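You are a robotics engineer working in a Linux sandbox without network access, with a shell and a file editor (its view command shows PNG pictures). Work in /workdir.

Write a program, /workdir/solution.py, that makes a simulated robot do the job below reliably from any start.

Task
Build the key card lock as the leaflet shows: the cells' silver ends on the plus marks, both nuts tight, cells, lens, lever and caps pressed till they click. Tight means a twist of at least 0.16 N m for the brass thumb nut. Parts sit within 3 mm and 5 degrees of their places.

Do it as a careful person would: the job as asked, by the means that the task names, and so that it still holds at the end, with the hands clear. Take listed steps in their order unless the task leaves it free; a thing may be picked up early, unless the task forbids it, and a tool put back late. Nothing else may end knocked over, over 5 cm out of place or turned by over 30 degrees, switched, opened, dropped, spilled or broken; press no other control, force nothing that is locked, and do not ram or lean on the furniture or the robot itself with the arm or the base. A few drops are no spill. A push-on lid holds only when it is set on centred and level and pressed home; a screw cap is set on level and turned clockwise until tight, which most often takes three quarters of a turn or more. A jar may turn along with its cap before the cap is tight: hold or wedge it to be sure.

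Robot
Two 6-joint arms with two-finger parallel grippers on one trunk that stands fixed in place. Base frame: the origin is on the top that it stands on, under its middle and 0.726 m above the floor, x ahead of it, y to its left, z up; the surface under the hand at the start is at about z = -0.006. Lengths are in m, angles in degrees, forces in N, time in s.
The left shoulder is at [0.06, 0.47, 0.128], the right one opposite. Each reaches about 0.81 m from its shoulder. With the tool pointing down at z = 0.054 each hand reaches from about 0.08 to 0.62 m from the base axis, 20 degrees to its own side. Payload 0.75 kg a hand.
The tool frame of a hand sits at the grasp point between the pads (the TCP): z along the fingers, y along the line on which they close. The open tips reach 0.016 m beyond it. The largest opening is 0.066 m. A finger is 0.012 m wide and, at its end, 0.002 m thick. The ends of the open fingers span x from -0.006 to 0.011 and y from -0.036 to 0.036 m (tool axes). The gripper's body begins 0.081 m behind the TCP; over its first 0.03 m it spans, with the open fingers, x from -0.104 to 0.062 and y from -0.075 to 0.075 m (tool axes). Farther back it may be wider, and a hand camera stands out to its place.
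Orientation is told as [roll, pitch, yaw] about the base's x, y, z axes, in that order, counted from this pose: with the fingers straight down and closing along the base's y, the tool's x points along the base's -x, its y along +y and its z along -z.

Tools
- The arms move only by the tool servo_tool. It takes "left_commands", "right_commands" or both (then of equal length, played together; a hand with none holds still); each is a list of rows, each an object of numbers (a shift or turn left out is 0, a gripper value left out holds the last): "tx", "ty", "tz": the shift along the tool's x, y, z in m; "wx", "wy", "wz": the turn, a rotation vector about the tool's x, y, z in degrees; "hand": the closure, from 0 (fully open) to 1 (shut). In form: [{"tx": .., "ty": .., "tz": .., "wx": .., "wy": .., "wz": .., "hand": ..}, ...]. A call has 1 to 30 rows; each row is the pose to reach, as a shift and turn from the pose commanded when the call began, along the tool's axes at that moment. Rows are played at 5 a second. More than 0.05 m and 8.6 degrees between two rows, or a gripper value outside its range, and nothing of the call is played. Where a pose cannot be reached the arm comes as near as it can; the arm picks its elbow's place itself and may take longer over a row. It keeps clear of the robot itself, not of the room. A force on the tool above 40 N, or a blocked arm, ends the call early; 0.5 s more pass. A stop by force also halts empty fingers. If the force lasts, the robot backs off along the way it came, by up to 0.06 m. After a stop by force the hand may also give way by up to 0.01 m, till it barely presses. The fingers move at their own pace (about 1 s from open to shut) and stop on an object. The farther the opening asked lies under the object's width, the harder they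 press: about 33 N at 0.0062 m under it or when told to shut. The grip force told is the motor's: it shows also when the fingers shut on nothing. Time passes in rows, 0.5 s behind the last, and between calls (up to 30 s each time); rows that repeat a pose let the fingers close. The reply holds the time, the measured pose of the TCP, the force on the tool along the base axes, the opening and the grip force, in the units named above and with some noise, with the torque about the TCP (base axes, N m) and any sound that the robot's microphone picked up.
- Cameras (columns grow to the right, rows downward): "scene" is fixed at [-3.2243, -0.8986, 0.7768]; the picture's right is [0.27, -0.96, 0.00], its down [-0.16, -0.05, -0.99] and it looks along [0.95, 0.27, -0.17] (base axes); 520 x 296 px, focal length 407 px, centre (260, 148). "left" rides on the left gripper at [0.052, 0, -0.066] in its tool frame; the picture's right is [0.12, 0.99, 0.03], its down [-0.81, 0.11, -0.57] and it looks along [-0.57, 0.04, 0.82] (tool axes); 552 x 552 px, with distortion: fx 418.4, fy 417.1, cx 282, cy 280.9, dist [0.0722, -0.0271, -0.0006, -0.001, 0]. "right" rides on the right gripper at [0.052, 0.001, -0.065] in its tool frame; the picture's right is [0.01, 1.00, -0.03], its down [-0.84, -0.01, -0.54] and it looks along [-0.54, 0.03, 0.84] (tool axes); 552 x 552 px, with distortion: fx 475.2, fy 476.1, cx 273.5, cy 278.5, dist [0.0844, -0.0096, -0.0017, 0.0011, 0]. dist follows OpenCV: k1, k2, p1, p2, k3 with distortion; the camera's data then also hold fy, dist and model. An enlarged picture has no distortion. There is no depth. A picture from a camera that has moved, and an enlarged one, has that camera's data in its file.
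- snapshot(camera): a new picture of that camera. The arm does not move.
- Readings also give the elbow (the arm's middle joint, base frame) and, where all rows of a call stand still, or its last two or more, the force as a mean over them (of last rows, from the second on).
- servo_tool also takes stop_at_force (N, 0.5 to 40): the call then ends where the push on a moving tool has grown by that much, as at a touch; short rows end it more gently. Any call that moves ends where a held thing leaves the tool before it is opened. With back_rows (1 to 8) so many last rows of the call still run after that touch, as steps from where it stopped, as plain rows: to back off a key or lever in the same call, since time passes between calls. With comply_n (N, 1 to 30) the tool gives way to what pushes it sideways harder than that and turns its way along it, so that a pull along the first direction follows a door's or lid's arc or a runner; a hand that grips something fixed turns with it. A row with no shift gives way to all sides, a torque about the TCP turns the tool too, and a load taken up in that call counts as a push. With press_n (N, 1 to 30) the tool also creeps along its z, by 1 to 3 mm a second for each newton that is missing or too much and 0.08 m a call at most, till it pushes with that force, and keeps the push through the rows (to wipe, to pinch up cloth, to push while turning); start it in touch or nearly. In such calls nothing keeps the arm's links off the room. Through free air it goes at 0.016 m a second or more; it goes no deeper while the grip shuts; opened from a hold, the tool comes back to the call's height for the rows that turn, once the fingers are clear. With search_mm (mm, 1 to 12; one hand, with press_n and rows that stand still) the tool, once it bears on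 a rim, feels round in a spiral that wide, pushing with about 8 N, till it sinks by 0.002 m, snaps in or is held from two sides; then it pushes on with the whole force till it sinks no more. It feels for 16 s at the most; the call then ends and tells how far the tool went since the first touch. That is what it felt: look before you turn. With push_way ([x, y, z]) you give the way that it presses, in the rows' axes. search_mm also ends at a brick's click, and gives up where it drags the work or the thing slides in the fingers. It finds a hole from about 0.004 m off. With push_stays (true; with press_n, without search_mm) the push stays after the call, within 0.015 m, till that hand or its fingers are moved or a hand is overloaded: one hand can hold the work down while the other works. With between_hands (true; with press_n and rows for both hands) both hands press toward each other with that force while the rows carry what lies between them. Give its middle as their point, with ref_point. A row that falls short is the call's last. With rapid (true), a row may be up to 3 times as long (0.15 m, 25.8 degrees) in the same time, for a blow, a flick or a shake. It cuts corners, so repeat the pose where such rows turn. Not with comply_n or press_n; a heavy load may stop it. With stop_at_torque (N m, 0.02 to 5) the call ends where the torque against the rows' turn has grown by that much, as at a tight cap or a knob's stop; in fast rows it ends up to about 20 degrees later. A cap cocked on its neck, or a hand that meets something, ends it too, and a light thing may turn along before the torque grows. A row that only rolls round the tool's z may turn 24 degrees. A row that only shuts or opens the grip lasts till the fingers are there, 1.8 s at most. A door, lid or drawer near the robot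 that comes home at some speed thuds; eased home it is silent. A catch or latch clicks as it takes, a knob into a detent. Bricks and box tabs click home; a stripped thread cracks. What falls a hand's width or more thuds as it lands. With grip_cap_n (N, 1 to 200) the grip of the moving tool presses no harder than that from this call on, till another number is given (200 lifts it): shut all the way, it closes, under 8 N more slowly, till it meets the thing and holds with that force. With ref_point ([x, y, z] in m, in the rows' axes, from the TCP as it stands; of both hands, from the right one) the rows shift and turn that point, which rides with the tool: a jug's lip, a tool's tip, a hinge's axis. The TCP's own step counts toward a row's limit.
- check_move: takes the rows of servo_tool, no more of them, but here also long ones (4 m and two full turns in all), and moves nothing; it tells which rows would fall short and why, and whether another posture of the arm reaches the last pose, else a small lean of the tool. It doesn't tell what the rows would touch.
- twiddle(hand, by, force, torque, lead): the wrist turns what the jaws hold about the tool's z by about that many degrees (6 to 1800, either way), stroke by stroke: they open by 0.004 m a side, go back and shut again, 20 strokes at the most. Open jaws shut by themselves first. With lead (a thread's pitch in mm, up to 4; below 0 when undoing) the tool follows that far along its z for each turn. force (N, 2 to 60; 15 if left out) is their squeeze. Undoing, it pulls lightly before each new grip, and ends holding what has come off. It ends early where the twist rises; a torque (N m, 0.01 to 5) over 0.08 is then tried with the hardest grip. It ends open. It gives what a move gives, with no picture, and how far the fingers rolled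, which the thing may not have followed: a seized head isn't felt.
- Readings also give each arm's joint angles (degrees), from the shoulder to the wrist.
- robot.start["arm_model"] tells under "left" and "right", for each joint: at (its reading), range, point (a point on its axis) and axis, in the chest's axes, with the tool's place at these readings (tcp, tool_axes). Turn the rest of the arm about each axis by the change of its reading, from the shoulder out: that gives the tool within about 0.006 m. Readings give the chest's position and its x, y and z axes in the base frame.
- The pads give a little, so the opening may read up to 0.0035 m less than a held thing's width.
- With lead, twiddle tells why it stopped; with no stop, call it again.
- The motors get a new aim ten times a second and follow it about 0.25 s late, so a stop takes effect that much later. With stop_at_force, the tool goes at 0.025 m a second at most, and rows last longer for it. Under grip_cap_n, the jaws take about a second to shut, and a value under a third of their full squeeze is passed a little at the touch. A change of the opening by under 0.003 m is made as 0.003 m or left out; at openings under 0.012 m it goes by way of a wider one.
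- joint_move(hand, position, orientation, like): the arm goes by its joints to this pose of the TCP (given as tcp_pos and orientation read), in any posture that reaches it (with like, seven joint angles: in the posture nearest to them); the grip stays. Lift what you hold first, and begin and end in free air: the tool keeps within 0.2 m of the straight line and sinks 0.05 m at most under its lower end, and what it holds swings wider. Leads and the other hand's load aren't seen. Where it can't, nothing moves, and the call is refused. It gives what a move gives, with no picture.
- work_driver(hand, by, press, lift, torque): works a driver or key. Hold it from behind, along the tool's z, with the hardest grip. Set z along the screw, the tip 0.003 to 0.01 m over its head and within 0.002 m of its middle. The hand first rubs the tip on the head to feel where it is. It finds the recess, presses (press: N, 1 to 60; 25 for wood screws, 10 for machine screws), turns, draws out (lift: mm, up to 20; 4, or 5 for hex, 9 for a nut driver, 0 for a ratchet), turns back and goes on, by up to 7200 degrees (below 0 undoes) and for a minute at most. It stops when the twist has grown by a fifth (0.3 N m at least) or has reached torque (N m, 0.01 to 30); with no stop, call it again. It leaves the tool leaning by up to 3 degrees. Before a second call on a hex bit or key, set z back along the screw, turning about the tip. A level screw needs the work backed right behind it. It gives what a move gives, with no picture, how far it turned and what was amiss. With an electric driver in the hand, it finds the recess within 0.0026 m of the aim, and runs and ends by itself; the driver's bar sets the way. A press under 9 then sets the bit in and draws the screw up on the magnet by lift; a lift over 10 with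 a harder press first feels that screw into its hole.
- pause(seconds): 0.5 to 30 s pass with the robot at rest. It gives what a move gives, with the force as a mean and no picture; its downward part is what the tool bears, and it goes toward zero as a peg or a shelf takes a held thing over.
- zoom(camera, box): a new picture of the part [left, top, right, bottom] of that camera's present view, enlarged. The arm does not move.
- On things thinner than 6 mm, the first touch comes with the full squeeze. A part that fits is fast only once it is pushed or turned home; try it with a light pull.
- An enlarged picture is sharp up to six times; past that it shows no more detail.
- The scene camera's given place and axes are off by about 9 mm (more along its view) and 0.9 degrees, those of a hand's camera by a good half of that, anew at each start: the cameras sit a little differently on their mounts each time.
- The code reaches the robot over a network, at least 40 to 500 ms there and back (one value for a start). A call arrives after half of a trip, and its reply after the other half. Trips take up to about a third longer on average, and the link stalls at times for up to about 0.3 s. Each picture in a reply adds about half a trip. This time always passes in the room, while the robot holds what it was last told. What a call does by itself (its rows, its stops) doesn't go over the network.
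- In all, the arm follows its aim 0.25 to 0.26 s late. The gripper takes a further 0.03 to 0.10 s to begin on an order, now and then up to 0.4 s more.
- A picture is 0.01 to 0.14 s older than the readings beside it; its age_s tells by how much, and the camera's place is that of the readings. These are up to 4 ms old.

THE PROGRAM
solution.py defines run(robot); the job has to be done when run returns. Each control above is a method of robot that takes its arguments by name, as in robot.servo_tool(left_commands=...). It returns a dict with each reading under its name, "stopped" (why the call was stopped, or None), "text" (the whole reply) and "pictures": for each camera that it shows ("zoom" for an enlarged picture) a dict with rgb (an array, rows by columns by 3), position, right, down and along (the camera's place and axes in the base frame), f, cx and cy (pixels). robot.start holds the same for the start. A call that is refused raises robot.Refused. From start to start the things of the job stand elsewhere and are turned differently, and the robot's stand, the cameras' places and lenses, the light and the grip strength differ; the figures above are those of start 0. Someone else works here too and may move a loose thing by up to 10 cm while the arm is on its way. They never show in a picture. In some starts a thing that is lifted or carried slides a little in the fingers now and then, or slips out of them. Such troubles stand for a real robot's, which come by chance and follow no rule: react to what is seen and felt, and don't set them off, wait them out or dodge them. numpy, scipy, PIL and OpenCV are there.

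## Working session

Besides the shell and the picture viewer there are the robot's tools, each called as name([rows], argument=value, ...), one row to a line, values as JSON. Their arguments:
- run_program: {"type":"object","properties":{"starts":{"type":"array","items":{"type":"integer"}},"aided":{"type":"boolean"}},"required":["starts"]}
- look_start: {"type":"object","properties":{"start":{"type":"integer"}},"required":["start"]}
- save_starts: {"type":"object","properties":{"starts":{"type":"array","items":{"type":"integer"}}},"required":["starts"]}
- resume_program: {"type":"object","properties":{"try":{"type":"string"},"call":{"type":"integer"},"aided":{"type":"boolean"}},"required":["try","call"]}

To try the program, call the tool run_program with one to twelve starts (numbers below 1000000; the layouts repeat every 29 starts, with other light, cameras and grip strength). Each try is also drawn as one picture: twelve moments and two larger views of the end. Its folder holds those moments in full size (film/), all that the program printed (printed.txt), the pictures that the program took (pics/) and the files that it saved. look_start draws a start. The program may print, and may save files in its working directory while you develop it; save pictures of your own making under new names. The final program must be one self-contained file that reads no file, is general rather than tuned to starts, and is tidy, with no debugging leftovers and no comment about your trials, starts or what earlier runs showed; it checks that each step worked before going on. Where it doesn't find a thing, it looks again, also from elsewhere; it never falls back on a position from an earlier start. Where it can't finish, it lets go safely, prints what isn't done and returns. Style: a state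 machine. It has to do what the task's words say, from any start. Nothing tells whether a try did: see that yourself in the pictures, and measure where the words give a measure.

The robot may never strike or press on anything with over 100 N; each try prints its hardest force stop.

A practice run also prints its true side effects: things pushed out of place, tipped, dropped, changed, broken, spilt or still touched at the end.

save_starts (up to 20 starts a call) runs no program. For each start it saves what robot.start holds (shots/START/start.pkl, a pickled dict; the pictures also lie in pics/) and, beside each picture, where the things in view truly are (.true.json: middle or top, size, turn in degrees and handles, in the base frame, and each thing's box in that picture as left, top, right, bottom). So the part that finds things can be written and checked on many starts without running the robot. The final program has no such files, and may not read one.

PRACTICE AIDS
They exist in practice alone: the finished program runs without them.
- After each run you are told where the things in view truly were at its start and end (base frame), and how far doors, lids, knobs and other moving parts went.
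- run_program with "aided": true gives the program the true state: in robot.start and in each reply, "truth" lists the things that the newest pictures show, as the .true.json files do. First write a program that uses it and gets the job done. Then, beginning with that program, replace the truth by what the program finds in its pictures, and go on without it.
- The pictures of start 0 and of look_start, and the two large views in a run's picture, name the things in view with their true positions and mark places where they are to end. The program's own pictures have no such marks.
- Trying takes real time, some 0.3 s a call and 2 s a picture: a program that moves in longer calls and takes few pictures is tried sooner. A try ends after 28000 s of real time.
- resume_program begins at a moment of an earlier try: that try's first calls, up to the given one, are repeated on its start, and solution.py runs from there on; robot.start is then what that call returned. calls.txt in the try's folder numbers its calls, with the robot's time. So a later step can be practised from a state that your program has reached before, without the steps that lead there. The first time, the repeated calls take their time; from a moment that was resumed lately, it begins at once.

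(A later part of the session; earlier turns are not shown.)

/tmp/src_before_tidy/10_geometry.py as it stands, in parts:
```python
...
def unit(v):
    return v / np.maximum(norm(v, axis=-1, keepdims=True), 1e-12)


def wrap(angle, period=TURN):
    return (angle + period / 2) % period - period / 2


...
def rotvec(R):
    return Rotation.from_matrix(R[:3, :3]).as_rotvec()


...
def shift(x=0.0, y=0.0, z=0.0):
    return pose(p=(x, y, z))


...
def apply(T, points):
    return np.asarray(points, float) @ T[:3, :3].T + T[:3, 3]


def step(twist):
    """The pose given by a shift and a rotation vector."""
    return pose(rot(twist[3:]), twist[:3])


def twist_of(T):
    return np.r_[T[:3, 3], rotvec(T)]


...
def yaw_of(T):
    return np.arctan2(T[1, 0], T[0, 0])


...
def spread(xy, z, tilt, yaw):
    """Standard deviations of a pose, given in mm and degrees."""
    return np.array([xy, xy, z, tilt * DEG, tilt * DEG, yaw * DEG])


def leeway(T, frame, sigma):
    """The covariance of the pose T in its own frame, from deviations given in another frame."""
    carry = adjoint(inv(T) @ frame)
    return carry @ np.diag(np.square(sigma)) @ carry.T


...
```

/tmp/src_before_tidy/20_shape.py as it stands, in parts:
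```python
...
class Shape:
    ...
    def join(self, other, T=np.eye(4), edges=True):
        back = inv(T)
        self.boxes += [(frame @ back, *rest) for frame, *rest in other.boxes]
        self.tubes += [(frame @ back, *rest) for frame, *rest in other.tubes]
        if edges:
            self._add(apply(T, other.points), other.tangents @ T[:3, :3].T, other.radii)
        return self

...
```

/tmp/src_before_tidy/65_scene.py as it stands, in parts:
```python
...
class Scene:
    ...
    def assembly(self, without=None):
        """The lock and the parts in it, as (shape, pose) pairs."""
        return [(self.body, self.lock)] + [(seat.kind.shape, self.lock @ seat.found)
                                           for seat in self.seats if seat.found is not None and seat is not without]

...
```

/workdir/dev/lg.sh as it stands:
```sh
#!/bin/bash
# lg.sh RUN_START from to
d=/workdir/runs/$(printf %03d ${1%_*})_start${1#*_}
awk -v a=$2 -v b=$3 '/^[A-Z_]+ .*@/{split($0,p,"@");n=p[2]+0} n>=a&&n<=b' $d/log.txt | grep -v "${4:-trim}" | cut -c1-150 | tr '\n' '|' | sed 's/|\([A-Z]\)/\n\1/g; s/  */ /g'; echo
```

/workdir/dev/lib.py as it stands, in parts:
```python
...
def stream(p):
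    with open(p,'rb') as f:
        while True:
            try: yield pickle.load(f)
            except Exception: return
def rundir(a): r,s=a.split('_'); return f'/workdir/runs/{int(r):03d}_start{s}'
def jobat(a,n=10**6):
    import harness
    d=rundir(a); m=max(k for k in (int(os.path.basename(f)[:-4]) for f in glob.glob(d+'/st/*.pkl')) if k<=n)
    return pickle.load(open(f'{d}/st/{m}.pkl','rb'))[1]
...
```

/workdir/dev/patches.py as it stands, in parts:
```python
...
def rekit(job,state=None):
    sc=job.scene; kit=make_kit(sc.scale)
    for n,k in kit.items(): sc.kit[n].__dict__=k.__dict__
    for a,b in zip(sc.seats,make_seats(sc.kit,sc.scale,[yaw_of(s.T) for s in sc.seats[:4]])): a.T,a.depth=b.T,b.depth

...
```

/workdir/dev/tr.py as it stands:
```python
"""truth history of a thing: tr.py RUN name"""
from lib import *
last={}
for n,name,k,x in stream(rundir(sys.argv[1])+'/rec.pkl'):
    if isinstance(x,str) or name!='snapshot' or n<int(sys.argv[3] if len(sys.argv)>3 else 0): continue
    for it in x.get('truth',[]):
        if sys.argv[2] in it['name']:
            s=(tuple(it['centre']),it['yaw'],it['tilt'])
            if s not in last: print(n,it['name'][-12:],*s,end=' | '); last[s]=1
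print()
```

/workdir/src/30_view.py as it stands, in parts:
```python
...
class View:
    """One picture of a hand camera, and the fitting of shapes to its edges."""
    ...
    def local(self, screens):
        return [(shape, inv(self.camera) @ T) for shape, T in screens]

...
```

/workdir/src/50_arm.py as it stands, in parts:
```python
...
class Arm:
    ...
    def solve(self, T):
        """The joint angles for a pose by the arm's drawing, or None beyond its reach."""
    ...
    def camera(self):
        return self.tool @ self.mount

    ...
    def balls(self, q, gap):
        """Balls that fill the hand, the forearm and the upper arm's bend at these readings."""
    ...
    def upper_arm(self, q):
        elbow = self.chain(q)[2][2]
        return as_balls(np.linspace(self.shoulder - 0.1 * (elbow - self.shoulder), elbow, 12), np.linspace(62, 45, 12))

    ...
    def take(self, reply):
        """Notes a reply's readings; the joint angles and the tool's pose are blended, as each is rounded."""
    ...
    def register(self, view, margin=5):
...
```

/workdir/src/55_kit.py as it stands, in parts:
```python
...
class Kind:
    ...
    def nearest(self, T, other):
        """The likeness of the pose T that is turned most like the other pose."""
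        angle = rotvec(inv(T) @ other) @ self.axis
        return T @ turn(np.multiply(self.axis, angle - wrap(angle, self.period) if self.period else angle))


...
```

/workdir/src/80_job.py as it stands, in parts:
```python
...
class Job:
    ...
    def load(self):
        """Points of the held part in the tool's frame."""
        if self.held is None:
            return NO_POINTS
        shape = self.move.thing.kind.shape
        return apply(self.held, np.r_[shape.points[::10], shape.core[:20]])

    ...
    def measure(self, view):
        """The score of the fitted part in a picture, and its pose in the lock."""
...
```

```bash
cd /workdir/dev; for r in 178 174 177; do echo == $r; python tr.py 51_$r "lever hub" 200; python tr.py 51_$r "square spindle" 400; grep -n "^[A-Z_]* \(hub\|spring ring\|spindle\|cover\) @" ../runs/051_start$r/log.txt | grep "PUSH\|CHECK" | sed 's/.*://; s/ t=.*//' | tr '\n' ';'; echo; done; echo == 168; python tr.py 51_168 "key cylinder" 300; ./lg.sh 51_168 362 386 "route\|off"
```

```text
== 178
209 lever hub (0.239, -0.392, 0.007) 139.0 0 | 222 lever hub (0.239, -0.391, 0.055) 139.0 0 | 225 lever hub (0.225, -0.162, 0.071) -92.0 0 | 227 lever hub (0.244, -0.175, 0.047) -92.0 1 | 238 lever hub (0.245, -0.175, 0.037) -92.0 0 | 351 lever hub (0.245, -0.175, 0.037) -91.0 0 | 473 lever hub (0.245, -0.176, 0.037) -90.0 0 | 735 lever hub (0.245, -0.175, 0.037) -88.0 1 | 742 lever hub (0.245, -0.175, 0.037) -88.0 0 | 
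403 uare spindle (0.374, -0.253, 0.027) -17.0 0 | 458 uare spindle (0.373, -0.254, 0.075) -17.0 0 | 460 uare spindle (0.246, -0.206, 0.098) -89.0 0 | 462 uare spindle (0.246, -0.179, 0.075) -88.0 0 | 473 uare spindle (0.245, -0.181, 0.054) -87.0 0 | 
PUSH hub @231;CHECK hub @235;PUSH spring ring @342;PUSH spring ring @378;CHECK spring ring @387;PUSH spindle @465;CHECK spindle @470;PUSH cover @497;CHECK cover @503;
== 174
213 lever hub (0.146, -0.03, 0.002) -12.0 0 | 220 lever hub (0.146, -0.03, 0.049) -12.0 0 | 222 lever hub (0.297, 0.0, 0.068) -97.0 2 | 224 lever hub (0.277, -0.015, 0.042) -96.0 2 | 233 lever hub (0.277, -0.016, 0.033) -95.0 0 | 312 lever hub (0.277, -0.015, 0.033) -96.0 0 | 421 lever hub (0.277, -0.016, 0.033) -97.0 0 | 697 lever hub (0.277, -0.015, 0.033) -93.0 1 | 703 lever hub (0.277, -0.015, 0.033) -93.0 0 | 705 lever hub (0.277, -0.015, 0.033) -94.0 0 | 
403 uare spindle (0.192, -0.151, 0.071) 91.0 0 | 405 uare spindle (0.302, -0.023, 0.094) 83.0 0 | 407 uare spindle (0.278, -0.021, 0.068) 82.0 1 | 421 uare spindle (0.276, -0.021, 0.05) 83.0 0 | 697 uare spindle (0.276, -0.02, 0.05) 87.0 4 | 703 uare spindle (0.277, -0.02, 0.05) 87.0 1 | 705 uare spindle (0.276, -0.02, 0.05) 86.0 3 | 709 uare spindle (0.276, -0.02, 0.05) 86.0 2 | 711 uare spindle (0.277, -0.021, 0.05) 86.0 1 | 715 uare spindle (0.276, -0.02, 0.05) 85.0 1 | 717 uare spindle (0.276, -0.02, 0.05) 85.0 2 | 
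PUSH hub @225;CHECK hub @230;PUSH spring ring @304;PUSH spring ring @322;CHECK spring ring @328;PUSH spindle @413;CHECK spindle @418;PUSH cover @446;CHECK cover @453;
== 177
201 lever hub (0.069, 0.151, 0.006) 90.0 0 | 268 lever hub (0.069, 0.151, 0.053) 90.0 0 | 270 lever hub (0.208, -0.09, 0.068) -80.0 0 | 272 lever hub (0.224, -0.109, 0.05) -81.0 0 | 283 lever hub (0.225, -0.108, 0.04) -81.0 0 | 380 lever hub (0.225, -0.11, 0.04) -78.0 0 | 475 lever hub (0.225, -0.11, 0.04) -80.0 0 | 747 lever hub (0.225, -0.109, 0.04) -76.0 2 | 752 lever hub (0.225, -0.109, 0.04) -76.0 0 | 762 lever hub (0.225, -0.109, 0.04) -77.0 0 | 
400 uare spindle (0.297, -0.288, 0.029) 10.0 0 | 460 uare spindle (0.298, -0.289, 0.076) 10.0 0 | 462 uare spindle (0.231, -0.139, 0.104) -80.0 0 | 464 uare spindle (0.226, -0.116, 0.08) -80.0 0 | 475 uare spindle (0.226, -0.115, 0.058) -80.0 0 | 747 uare spindle (0.225, -0.116, 0.058) -76.0 4 | 752 uare spindle (0.226, -0.115, 0.058) -76.0 2 | 754 uare spindle (0.226, -0.115, 0.058) -78.0 1 | 762 uare spindle (0.226, -0.115, 0.058) -78.0 2 | 
PUSH hub @275;CHECK hub @279;PUSH spring ring @369;CHECK spring ring @377;PUSH spindle @467;CHECK spindle @472;PUSH cover @498;CHECK cover @504;
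== 168
359 key cylinder (0.412, -0.36, 0.009) 98.0 0 | 366 key cylinder (0.41, -0.361, 0.057) 104.0 0 | 368 key cylinder (0.276, -0.058, 0.079) 87.0 2 | 370 key cylinder (0.292, -0.078, 0.055) 87.0 3 | 383 key cylinder (0.29, -0.077, 0.04) 90.0 0 | 
CARRY key cylinder @366 t=766| # 368| held 0.76 14.40 [-1.53 0.41 1.27 0.14 3.02 -4.94]| located 0.56 0.73 [0.64 -0.03 -0.19] [-0.01 -0.01 0.01]
LINE_UP key cylinder @368 t=770| # 370| held 0.65 14.40 [-1.75 0.4 1.52 0.06 3.29 -4.6 ]| located 0.63 0.67 [0.53 -0.09 0.04] [-0.01 0.01 0.06]| trim [0.66 0.41 0.17]| trim [0.83 0.76 0.12]| trim [0.01 -0.65 0.21]| trim [-0.04 -0.89 0.27]| trim [-0.46 0.16 0.05]
PUSH key cylinder @376 t=787| push 2.00 [-0.69 0.21 5.6 ] [-0.72 0.36 -0.16] [-1.7 -1.2 0.8] 14.40| push 2.00 [-1.43 1.21 -0.7 ] [0.05 0.25 -0.03] [0.1 2.7 1.8] 14.40
CHECK key cylinder @380 t=794| # 383| # 385| located 0.64 0.71 [0.48 0.15 0.06] [-0.07 0.02 -0.04]| measured 0.64 [-0.02 0.03 -0.46 -0.22 -0.28 3.63]| located 0.59 0.66 [-0.27 0.36 0.49] [0.06 -0.04 -0.15]| measured 0.63 [0.06 0.2 -0.49 0.05 -0.65 4.77]| sits key cylinder 0.64 [-0.06 0.05 -0.37] [-0.22 -0.28 3.63] False
CHOOSE key cylinder @385 t=802| plan spindle right cost 3 (0,0) gaps 21,14 from [ 269. -181.] to seat lean 2
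INSPECT spindle @385 t=802| # 387| seen spindle 0.78 [0.43 0.85 -0.82 0.07 -1.8 8.3 ]|
```

```bash
cd /workdir/dev; ./lg.sh 51_178 448 476 "route\|off"; cat ../src/10_geometry.py | grep -n "^def \|^[a-z, ]* = " ; cat > t_chk0.py <<'E'
"""collect the pictures of every CHECK of aided runs"""
from lib import *
import harness,re
NAMES={'circuit board':'board','reader coil':'coil','lock motor':'motor','lever hub':'hub','spring ring':'spring ring','key cylinder':'key cylinder','lock cover':'cover','orange lock cell':'cell','brass thumb nut':'nut','reader lens':'lens','keyhole cap':'keyhole cap','door lever':'lever','square spindle':'spindle','lever cap':'lever cap'}
os.makedirs('/workdir/chk',exist_ok=True)
for d in sorted(glob.glob('/workdir/runs/0*')):
    r=int(os.path.basename(d)[:3]); a=f"{r}_{d.split('start')[1]}"
    if r<int(sys.argv[1]) or not os.path.exists(d+'/log.txt') or os.path.exists(f'/workdir/chk/{a}.pkl'): continue
    S=[(m[1],int(m[2])) for m in re.finditer(r'^([A-Z_]+) .*@(\d+)',open(d+'/log.txt').read(),re.M)]
    spans=[(n,m) for (s,n),(_,m) in zip(S,S[1:]) if s=='CHECK' and m>n]; out={}; last=None
    for n,name,k,x in stream(d+'/rec.pkl'):
        if isinstance(x,str): continue
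        if name!='snapshot': last=x; continue
        if 'truth' not in x: break
        for lo,hi in spans:
            if lo<n<=hi: out.setdefault(lo,[]).append((n,k['camera'],last,x))
    if out: pickle.dump(out,open(f'/workdir/chk/{a}.pkl','wb')); print(a,len(out),end='; ',flush=True)
E
python t_chk0.py 30
```

```text
CHOOSE key cylinder @449 t=738| plan spindle right cost 0 (0,0) gaps 21,14 from [ 369. -253.] to seat lean 0
INSPECT spindle @449 t=738| # 451| seen spindle 0.85 [0.04 -0.55 -0.07 0.14 0.26 -6.31]
PICK spindle @451 t=741| # 454| close 0.73 [-0.52 -0.15 0.38 0.18 0.03 0.64]| glided [0.33 0.06 -0.4 ]| landed [0.33 0.06 -0.4 ]| gripped 6.20 7.41 [1.03 0.69 -0.93 -0.04 0.06 0.19] [-0.6 0.1 1.1]| # 458| held 0.66 6.20 [1.24 -0.17 -1.06 0.28 -0.31 3.11]
CARRY spindle @458 t=751| # 460| held 0.67 6.20 [1.26 -0.27 -0.84 0.37 -0.34 4.54]| located 0.74 0.83 [-0.25 0.14 0.48] [-0.19 0.69 -0.03]
LINE_UP spindle @460 t=755| # 462| held 0.72 6.20 [1.39 -0.36 -1.05 0.22 -0.23 5.13]| located 0.54 0.73 [0.27 0.03 0.01] [-0.03 0.55 -0.04]| trim [0.41 0.3 0.8 ]| trim [-0.93 -0.97 -0.02]| trim [-0.14 0.19 0.01]
PUSH spindle @465 t=762| push 2.00 [-0.06 -0.62 13.1 ] [-0.86 0.36 0.05] [-0.5 -2.2 2.2] 6.20| push 2.00 [-0.86 -0.84 5.71] [-0.11 0.21 0.12] [1.2 2.4 1. ] 6.20| push 2.00 [-0.79 -0.91 -1.04] [-0.06 0.23 0.16] [-0.5 1.6 1.6] 6.20
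CHECK spindle @470 t=769| # 473| # 475| located 0.64 0.89 [-0.23 -0.02 0.06] [0.02 -0.43 -0.07]| measured 0.69 [0.58 0.01 -0.25 0.6 0.69 3.94]| located 0.56 0.71 [-0.67 0.3 0.63] [-0.23 -0.47 -0.1 ]| measured 0.62 [1.12 -0.24 -1.3 0.82 -0.03 -4.41]| sits spindle 0.69 [0.88 -0.15 -1.3 ] [0.6 0.69 3.94] False
CHOOSE spindle @475 t=776| plan cover right cost 0 (0,0) gaps 66,63 from [370. -36.] to seat lean 0
SIGHT cover @475 t=776| # 479| located 0.57 0.67 [-0.86 -0.12 0.11] [0.17 0.14 -0.07]|
5:norm = np.linalg.norm
6:first, price, rating = operator.itemgetter(0), operator.attrgetter("cost"), operator.attrgetter("score")
9:def unit(v):
13:def wrap(angle, period=TURN):
17:def rot(vector):
21:def rotvec(R):
25:def pose(R=None, p=(0, 0, 0)):
33:def shift(x=0.0, y=0.0, z=0.0):
37:def turn(vector, about=(0, 0, 0)):
42:def inv(T):
46:def apply(T, points):
50:def step(twist):
55:def twist_of(T):
59:def adjoint(T):
65:def yaw_of(T):
69:def tilt_of(T):
73:def spread(xy, z, tilt, yaw):
78:def leeway(T, frame, sigma):
80:    carry = adjoint(inv(T) @ frame)
84:def attitudes(count):
86:    s = np.arange(count) + 0.5
87:    a, b, small, large = TURN * s / 2 ** 0.5, TURN * s / 1.533751, np.sqrt(s / count), np.sqrt(1 - s / count)
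88:    even = Rotation.from_quat(np.c_[small * np.sin(a), small * np.cos(a), large * np.sin(b), large * np.cos(b)])
93:def lattice(centre, reach, pitch):
98:def level(T):
36_127 4; 39_129 20; 39_130 18; 39_131 10; 39_132 18; 39_133 18; 39_134 18; 39_135 9; 39_136 18; 40_135 1; 41_131 1; 42_136 1; 43_137 10; 43_138 12; 43_139 11; 43_140 5; 45_139 1; 46_141 19; 46_142 18; 46_143 19; 46_144 18; 46_145 18; 46_146 18; 46_147 18; 46_148 20; 47_149 11; 47_150 18; 47_151 18; 47_152 2; 47_153 18; 47_154 18; 48_147 1; 51_164 18; 51_167 18; 51_168 18; 51_170 18; 51_171 18; 51_173 18; 51_174 18; 51_175 18; 51_176 20; 51_177 18; 51_178 18; 51_179 18; 
```

```bash
cd /workdir/dev; cat > t_chk1.py <<'E'
"""held yaw/roll estimate at line-up against the true yaw at the check"""
from lib import *
import harness,re,collections
NAMES={'circuit board':'board','lock motor':'motor','lever hub':'hub','key cylinder':'key cylinder','lock cover':'cover','door lever':'lever','square spindle':'spindle'}
R=collections.defaultdict(list)
for f in sorted(glob.glob('/workdir/chk/*.pkl')):
    a=os.path.basename(f)[:-4]; C=pickle.load(open(f,'rb')); sc=jobat(a).scene; held=None; first_held=None
    for l in open(rundir(a)+'/log.txt'):
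        if l.startswith('  gripped'): first_held=None
        if l.startswith('  held'):
            held=[float(x) for x in re.findall(r'-?\d+\.\d*',l)]; first_held=first_held or held
        m=re.match(r'CHECK (.*) @(\d+)',l)
        if m and int(m[2]) in C and held:
            for it in C[int(m[2])][0][3]['truth']:
                if NAMES.get(it['name'])==m[1]:
                    R[m[1]].append((a,first_held[-1],held[-1],wrap(it['yaw']*DEG-yaw_of(sc.lock),sc.kit[m[1]].period)/DEG))
for k,v in R.items():
    h0,h,t=np.array([x[1:] for x in v]).T; print(k,len(v),'held sd %.1f true mean %.1f sd %.1f max %.1f corr %.2f slope %.2f'%(h.std(),t.mean(),t.std(),abs(t).max(),np.corrcoef(h,t)[0,1],np.polyfit(h,t,1)[0]))
    if k in('spindle','key cylinder'): print('   ',' '.join(f'{x[2]:.1f}/{x[3]:.0f}' for x in sorted(v,key=lambda x:x[2])))
E
python t_chk1.py
```

```text
lever 22 held sd 1.0 true mean 0.4 sd 0.9 max 1.8 corr -0.13 slope -0.12
hub 37 held sd 0.8 true mean 0.1 sd 1.1 max 4.3 corr 0.46 slope 0.59
motor 36 held sd 0.4 true mean 0.2 sd 0.6 max 1.4 corr 0.32 slope 0.53
board 36 held sd 1.9 true mean 0.2 sd 0.6 max 1.2 corr 0.02 slope 0.01
key cylinder 40 held sd 1.4 true mean 1.2 sd 4.1 max 18.5 corr 0.08 slope 0.24
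    -4.6/4 -2.4/1 -2.1/-3 -1.2/-0 -1.1/0 -1.0/2 -0.9/-1 -0.8/-4 -0.8/12 -0.8/12 -0.6/0 -0.6/1 -0.5/0 -0.5/1 -0.5/-2 -0.4/2 -0.4/-0 -0.4/-5 -0.2/0 -0.2/0 -0.2/1 -0.2/-1 -0.1/-0 0.1/1 0.1/1 0.1/1 0.1/1 0.2/-1 0.2/18 0.3/-1 0.4/-0 0.5/-1 0.6/1 0.6/1 0.6/0 1.0/-1 1.0/1 1.7/-0 2.9/1 4.8/7
spindle 34 held sd 1.2 true mean 0.5 sd 1.1 max 5.0 corr 0.83 slope 0.78
    -1.4/-2 -1.1/1 -0.6/-1 -0.5/0 -0.5/-0 -0.4/1 -0.3/0 -0.3/-1 -0.3/-0 -0.2/-0 -0.2/-1 -0.2/1 -0.2/0 -0.1/0 -0.1/0 -0.1/0 0.1/0 0.2/-0 0.2/0 0.2/1 0.2/-0 0.5/1 0.6/1 0.7/1 1.1/0 1.1/2 1.2/0 1.2/0 1.2/2 1.4/1 1.6/1 2.3/2 2.4/2 5.1/5
cover 33 held sd 0.2 true mean 0.2 sd 0.5 max 1.2 corr -0.16 slope -0.56
```

```bash
cd /workdir/dev; sed -i "s/    if k in('spindle','key cylinder').*/    print('   ',' '.join(f'{x[0]}:{x[2]:.1f}\/{x[3]:.0f}' for x in v if abs(x[3])>2.4))/" t_chk1.py; python t_chk1.py | grep -A1 "^key\|^hub"; grep -H "sits key" ../runs/04[3-7]*/log.txt ../runs/051*/log.txt | sed 's/.*runs.//; s/.log.txt: *sits key cylinder//; s/_start/_/; s/  */ /g; s/ False//' | tr '\n' ';'
cat > t_chk2.py <<'E'
"""old and joint estimates at every recorded CHECK, against the truth"""
from lib import *
import harness,re,collections
from patches import rekit
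cv2.setNumThreads(1)
NAMES={'circuit board':'board','reader coil':'coil','lock motor':'motor','lever hub':'hub','spring ring':'spring ring','key cylinder':'key cylinder','lock cover':'cover','orange lock cell':'cell','brass thumb nut':'nut','reader lens':'lens','keyhole cap':'keyhole cap','door lever':'lever','square spindle':'spindle','lever cap':'lever cap'}
def cases(pat='*',part=None):
    for i,f in enumerate(sorted(glob.glob(f'/workdir/chk/{pat}.pkl'))):
        if part is not None and i%2!=part: continue
        a=os.path.basename(f)[:-4]
        for n,shots in pickle.load(open(f,'rb')).items():
            job=jobat(a,n); rekit(job); V=[]; truth=None; mid=apply(job.scene.lock@job.seat.T,np.mean(job.seat.kind.shape.bounds,0))
            for _,cam,last,x in shots:
                for b in job.arms: b.take(last)
                arm=job.arms[cam=='right']; p=x['pictures'][cam]; v=View({**p,'rgb':cv2.imdecode(p['rgb'],1)}); v.q,v.gap=arm.q,arm.gap; o=job.arms[arm.side>0]
                v.limbs=np.r_[arm.upper_arm(arm.q),o.upper_arm(o.q),o.balls(o.q,o.gap)]; arm.register(v); V.append(v)
                for it in x['truth']:
                    if NAMES.get(it['name'])==job.seat.kind.name and norm(1e3*np.array(it['centre'])-mid)<15: truth=it
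            job.held=None
            yield a,n,job,V,truth,mid
def joint(views,shape,T,screens,rounds):
    for slack in rounds:
        cov=leeway(T,T@shift(*shape.middle),slack*spread(1,1,3,3)); K=np.linalg.inv(cov)
        fits=[v.fit(shape,inv(v.camera)@T,cov,4,v.local(screens)) for v in views]
        pulls=[(f.information+K)@twist_of(inv(T)@v.camera@f.T) for v,f in zip(views,fits)]
        T=T@step(np.linalg.solve(K+sum(f.information for f in fits),sum(pulls)))
    c,s=np.transpose([(f.count,f.score) for f in fits]); return c@s/(c.sum()+1),T
if __name__=='__main__':
    out=[]
    for a,n,job,V,truth,mid in cases(part=int(sys.argv[1])):
        sc,seat=job.scene,job.seat; kind=seat.kind; found=[]; meant=sc.lock@seat.T; middle=np.mean(kind.shape.bounds,0)
        try:
            for v in V:
                found.append(job.measure(v)); v.camera=sc.lock@inv(job.lock)@v.camera
        except Setback: continue
        J=[joint(V,kind.shape,sc.lock@T,sc.assembly(seat),(1,1,.3,.1)) for T in [T for _,T in found]+[seat.T]]
        f=lambda T:np.r_[apply(inv(meant)@T,middle)-middle,rotvec(inv(meant)@kind.nearest(T,meant))/DEG]
        tr=None
        if truth:
            per=kind.period or TURN*(kind.name=='cell')
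            tr=np.r_[(1e3*np.array(truth['centre'])-mid)@meant[:3,:3],truth['tilt']*(kind.name!='cell'),wrap(truth['yaw']*DEG-yaw_of(meant),per)/DEG if per else 0]
        out.append(dict(a=a,n=n,kind=kind.name,single=[(s,f(sc.lock@T)) for s,T in found],joint=[(s,f(T)) for s,T in J],truth=tr,sights=[unit((inv(meant)@v.camera)[:3,3]-middle) for v in V]))
    pickle.dump(out,open(f'/workdir/view/chk{sys.argv[1]}.pkl','wb'))
E
(timeout 550 python t_chk2.py 0 & timeout 550 python t_chk2.py 1; wait) 2>&1 | tail -5; ls -la ../view/chk*
```

```text
hub 37 held sd 0.8 true mean 0.1 sd 1.1 max 4.3 corr 0.46 slope 0.59
    39_129:0.2/-2 39_136:1.9/4
--
key cylinder 40 held sd 1.4 true mean 1.2 sd 4.1 max 18.5 corr 0.08 slope 0.24
    39_129:-0.8/12 39_129:-0.8/12 39_132:0.2/18 39_133:-0.4/-5 40_135:-0.8/-4 43_139:4.8/7 47_154:-2.1/-3 51_168:-4.6/4
043_137 0.75 [0.25 -0.15 -0.24] [0.06 0.37 -0.24];043_138 0.65 [0.12 -0.1 -0.3 ] [0.15 -0.41 0.2 ];043_139 0.63 [0.21 0.17 -0.59] [0.36 -0.05 0.03];046_141 0.70 [0.19 0.06 -0.38] [-0.17 0.43 0.11];046_141/log.txt: sits keyhole cap 0.68 [0.02 -0.12 0.32] [-0.03 -0.02 -0. ] True;046_142 0.67 [0.15 0.28 -0.39] [0.27 -0.11 0.18];046_142/log.txt: sits keyhole cap 0.71 [-0.25 -0.2 0.14] [-0.03 -0.02 0. ] True;046_143 0.73 [-0.31 -0.02 -0.37] [-0.51 0.01 0.75];046_143/log.txt: sits keyhole cap 0.54 [-0.27 -0.08 0.2 ] [-0.02 0.11 -0. ] True;046_144 0.70 [0.25 -0.32 -0.1 ] [-0.49 0.18 -0.18];046_144/log.txt: sits keyhole cap 0.67 [-0.24 -0.16 0.16] [-0.11 -0.26 0. ] True;046_145 0.69 [-0.36 -0.4 -0.18] [-0.04 -0.93 0.05];046_145/log.txt: sits keyhole cap 0.56 [-0.34 -0.22 0.12] [0.06 0.29 0. ] True;046_146 0.65 [-0.3 -0.22 -0.38] [-0.74 -0.68 0.19];046_146/log.txt: sits keyhole cap 0.67 [-0.26 -0.17 0.13] [-0.15 0.26 0. ] True;046_147 0.79 [-0.31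 0.18 -0.37] [-0.09 -0.25 -0.27];046_147/log.txt: sits keyhole cap 0.70 [-0.17 -0.13 0.13] [-0.29 0.05 0. ] True;046_148 0.26 [0.73 -0.39 5.46] [-0.8 0.53 -0.17];046_148 0.30 [-0.08 0.11 -0.1 ] [0.15 -0.1 -0.2 ];046_148 0.76 [-0.22 -0.27 -0.08] [0.97 0.54 -0.51];046_148/log.txt: sits keyhole cap 0.65 [0.34 -0.39 0.32] [-0.27 0.05 -0. ] True;047_149 0.66 [-0.28 0.09 -0.21] [0.67 -0.56 -0.95];047_150 0.64 [0.26 0.13 -0.41] [0.2 0.12 0.88];047_150/log.txt: sits keyhole cap 0.64 [-0.07 -0.12 -0.11] [-0.14 0.3 0. ] True;047_151 0.75 [0.37 -0.09 -0.37] [1.16 0.31 0.91];047_151/log.txt: sits keyhole cap 0.69 [-0.45 -0.16 -0.1 ] [-0.28 0.17 0. ] True;047_153 0.73 [-0.06 -0.39 -0.55] [0.34 -0.04 -0.83];047_153/log.txt: sits keyhole cap 0.71 [-0.28 -0.3 0.06] [-0.4 0.33 0. ] True;047_154 0.58 [-0.04 0.02 -0.51] [0.44 -0.34 -0.4 ];047_154/log.txt: sits keyhole cap 0.57 [0.28 -0.14 0.62] [0.84 -0.61 -0. ] True;051_164 0.78 [0.18 -0.32 -0.31] [0.4 0.09 0.75];051_164/log.txt: sits keyhole cap 0.75 [0.32 -0.18 0.5 ] [-0.18 0.14 0. ] True;051_167 0.73 [-0.5 -0.14 -0.27] [0.65 -1.01 0.12];051_167/log.txt: sits keyhole cap 0.68 [0.22 -0.23 0.67] [0.15 -0.12 -0. ] True;051_168 0.64 [-0.06 0.05 -0.37] [-0.22 -0.28 3.63];051_168/log.txt: sits keyhole cap 0.63 [0.19 -0.3 0.27] [-0.01 -0. -0. ] True;051_170 0.68 [0.04 0.22 -0.1 ] [-0.81 0.26 -0.18];051_170/log.txt: sits keyhole cap 0.65 [0.13 -0.13 0.15] [-0.18 -0.09 -0. ] True;051_171 0.75 [0.48 -0.25 -0.57] [0.59 0.31 -0.24];051_171/log.txt: sits keyhole cap 0.74 [-0.06 -0.11 -0.04] [-0.3 -0.03 0. ] True;051_173 0.70 [0.08 -0.23 -0.4 ] [0.33 -0.21 1.34];051_173/log.txt: sits keyhole cap 0.60 [-0.3 -0.21 0.24] [-0.38 -0.47 -0. ] True;051_174 0.71 [-0.27 -0.42 -0.26] [0.01 -0.62 -0.06];051_174/log.txt: sits keyhole cap 0.63 [-0.18 -0.2 0.12] [-0.06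 0.19 -0. ] True;051_175 0.74 [0.4 -0.2 -0.57] [0.02 0.54 -0.37];051_175/log.txt: sits keyhole cap 0.71 [-0.29 0.09 0.32] [-0.31 -0.24 -0. ] True;051_176 0.70 [-0.03 -0.11 -0.39] [0.04 0.14 0.15];051_176/log.txt: sits keyhole cap 0.65 [-0.13 -0.03 0.18] [-0.02 -0.1 -0. ] True;051_177 0.71 [0.22 -0.35 -0.25] [0.27 0.09 0.97];051_177/log.txt: sits keyhole cap 0.65 [0.59 -0.28 0.52] [-0.29 0.02 0. ] True;051_178 0.62 [0.05 0.17 -0.43] [0.14 -0.35 1.14];051_178/log.txt: sits keyhole cap 0.65 [0.38 -0.19 0.43] [-0.38 -0.55 0. ] True;051_179 0.76 [0.23 -0.36 -0.55] [0.46 0.14 -0.83];051_179/log.txt: sits keyhole cap 0.76 [-0.19 -0.43 0.24] [-0.17 0.19 0. ] True;-rw-r--r-- 1 agent agent 230655 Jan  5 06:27 ../view/chk0.pkl
-rw-r--r-- 1 agent agent 219999 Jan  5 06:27 ../view/chk1.pkl
```

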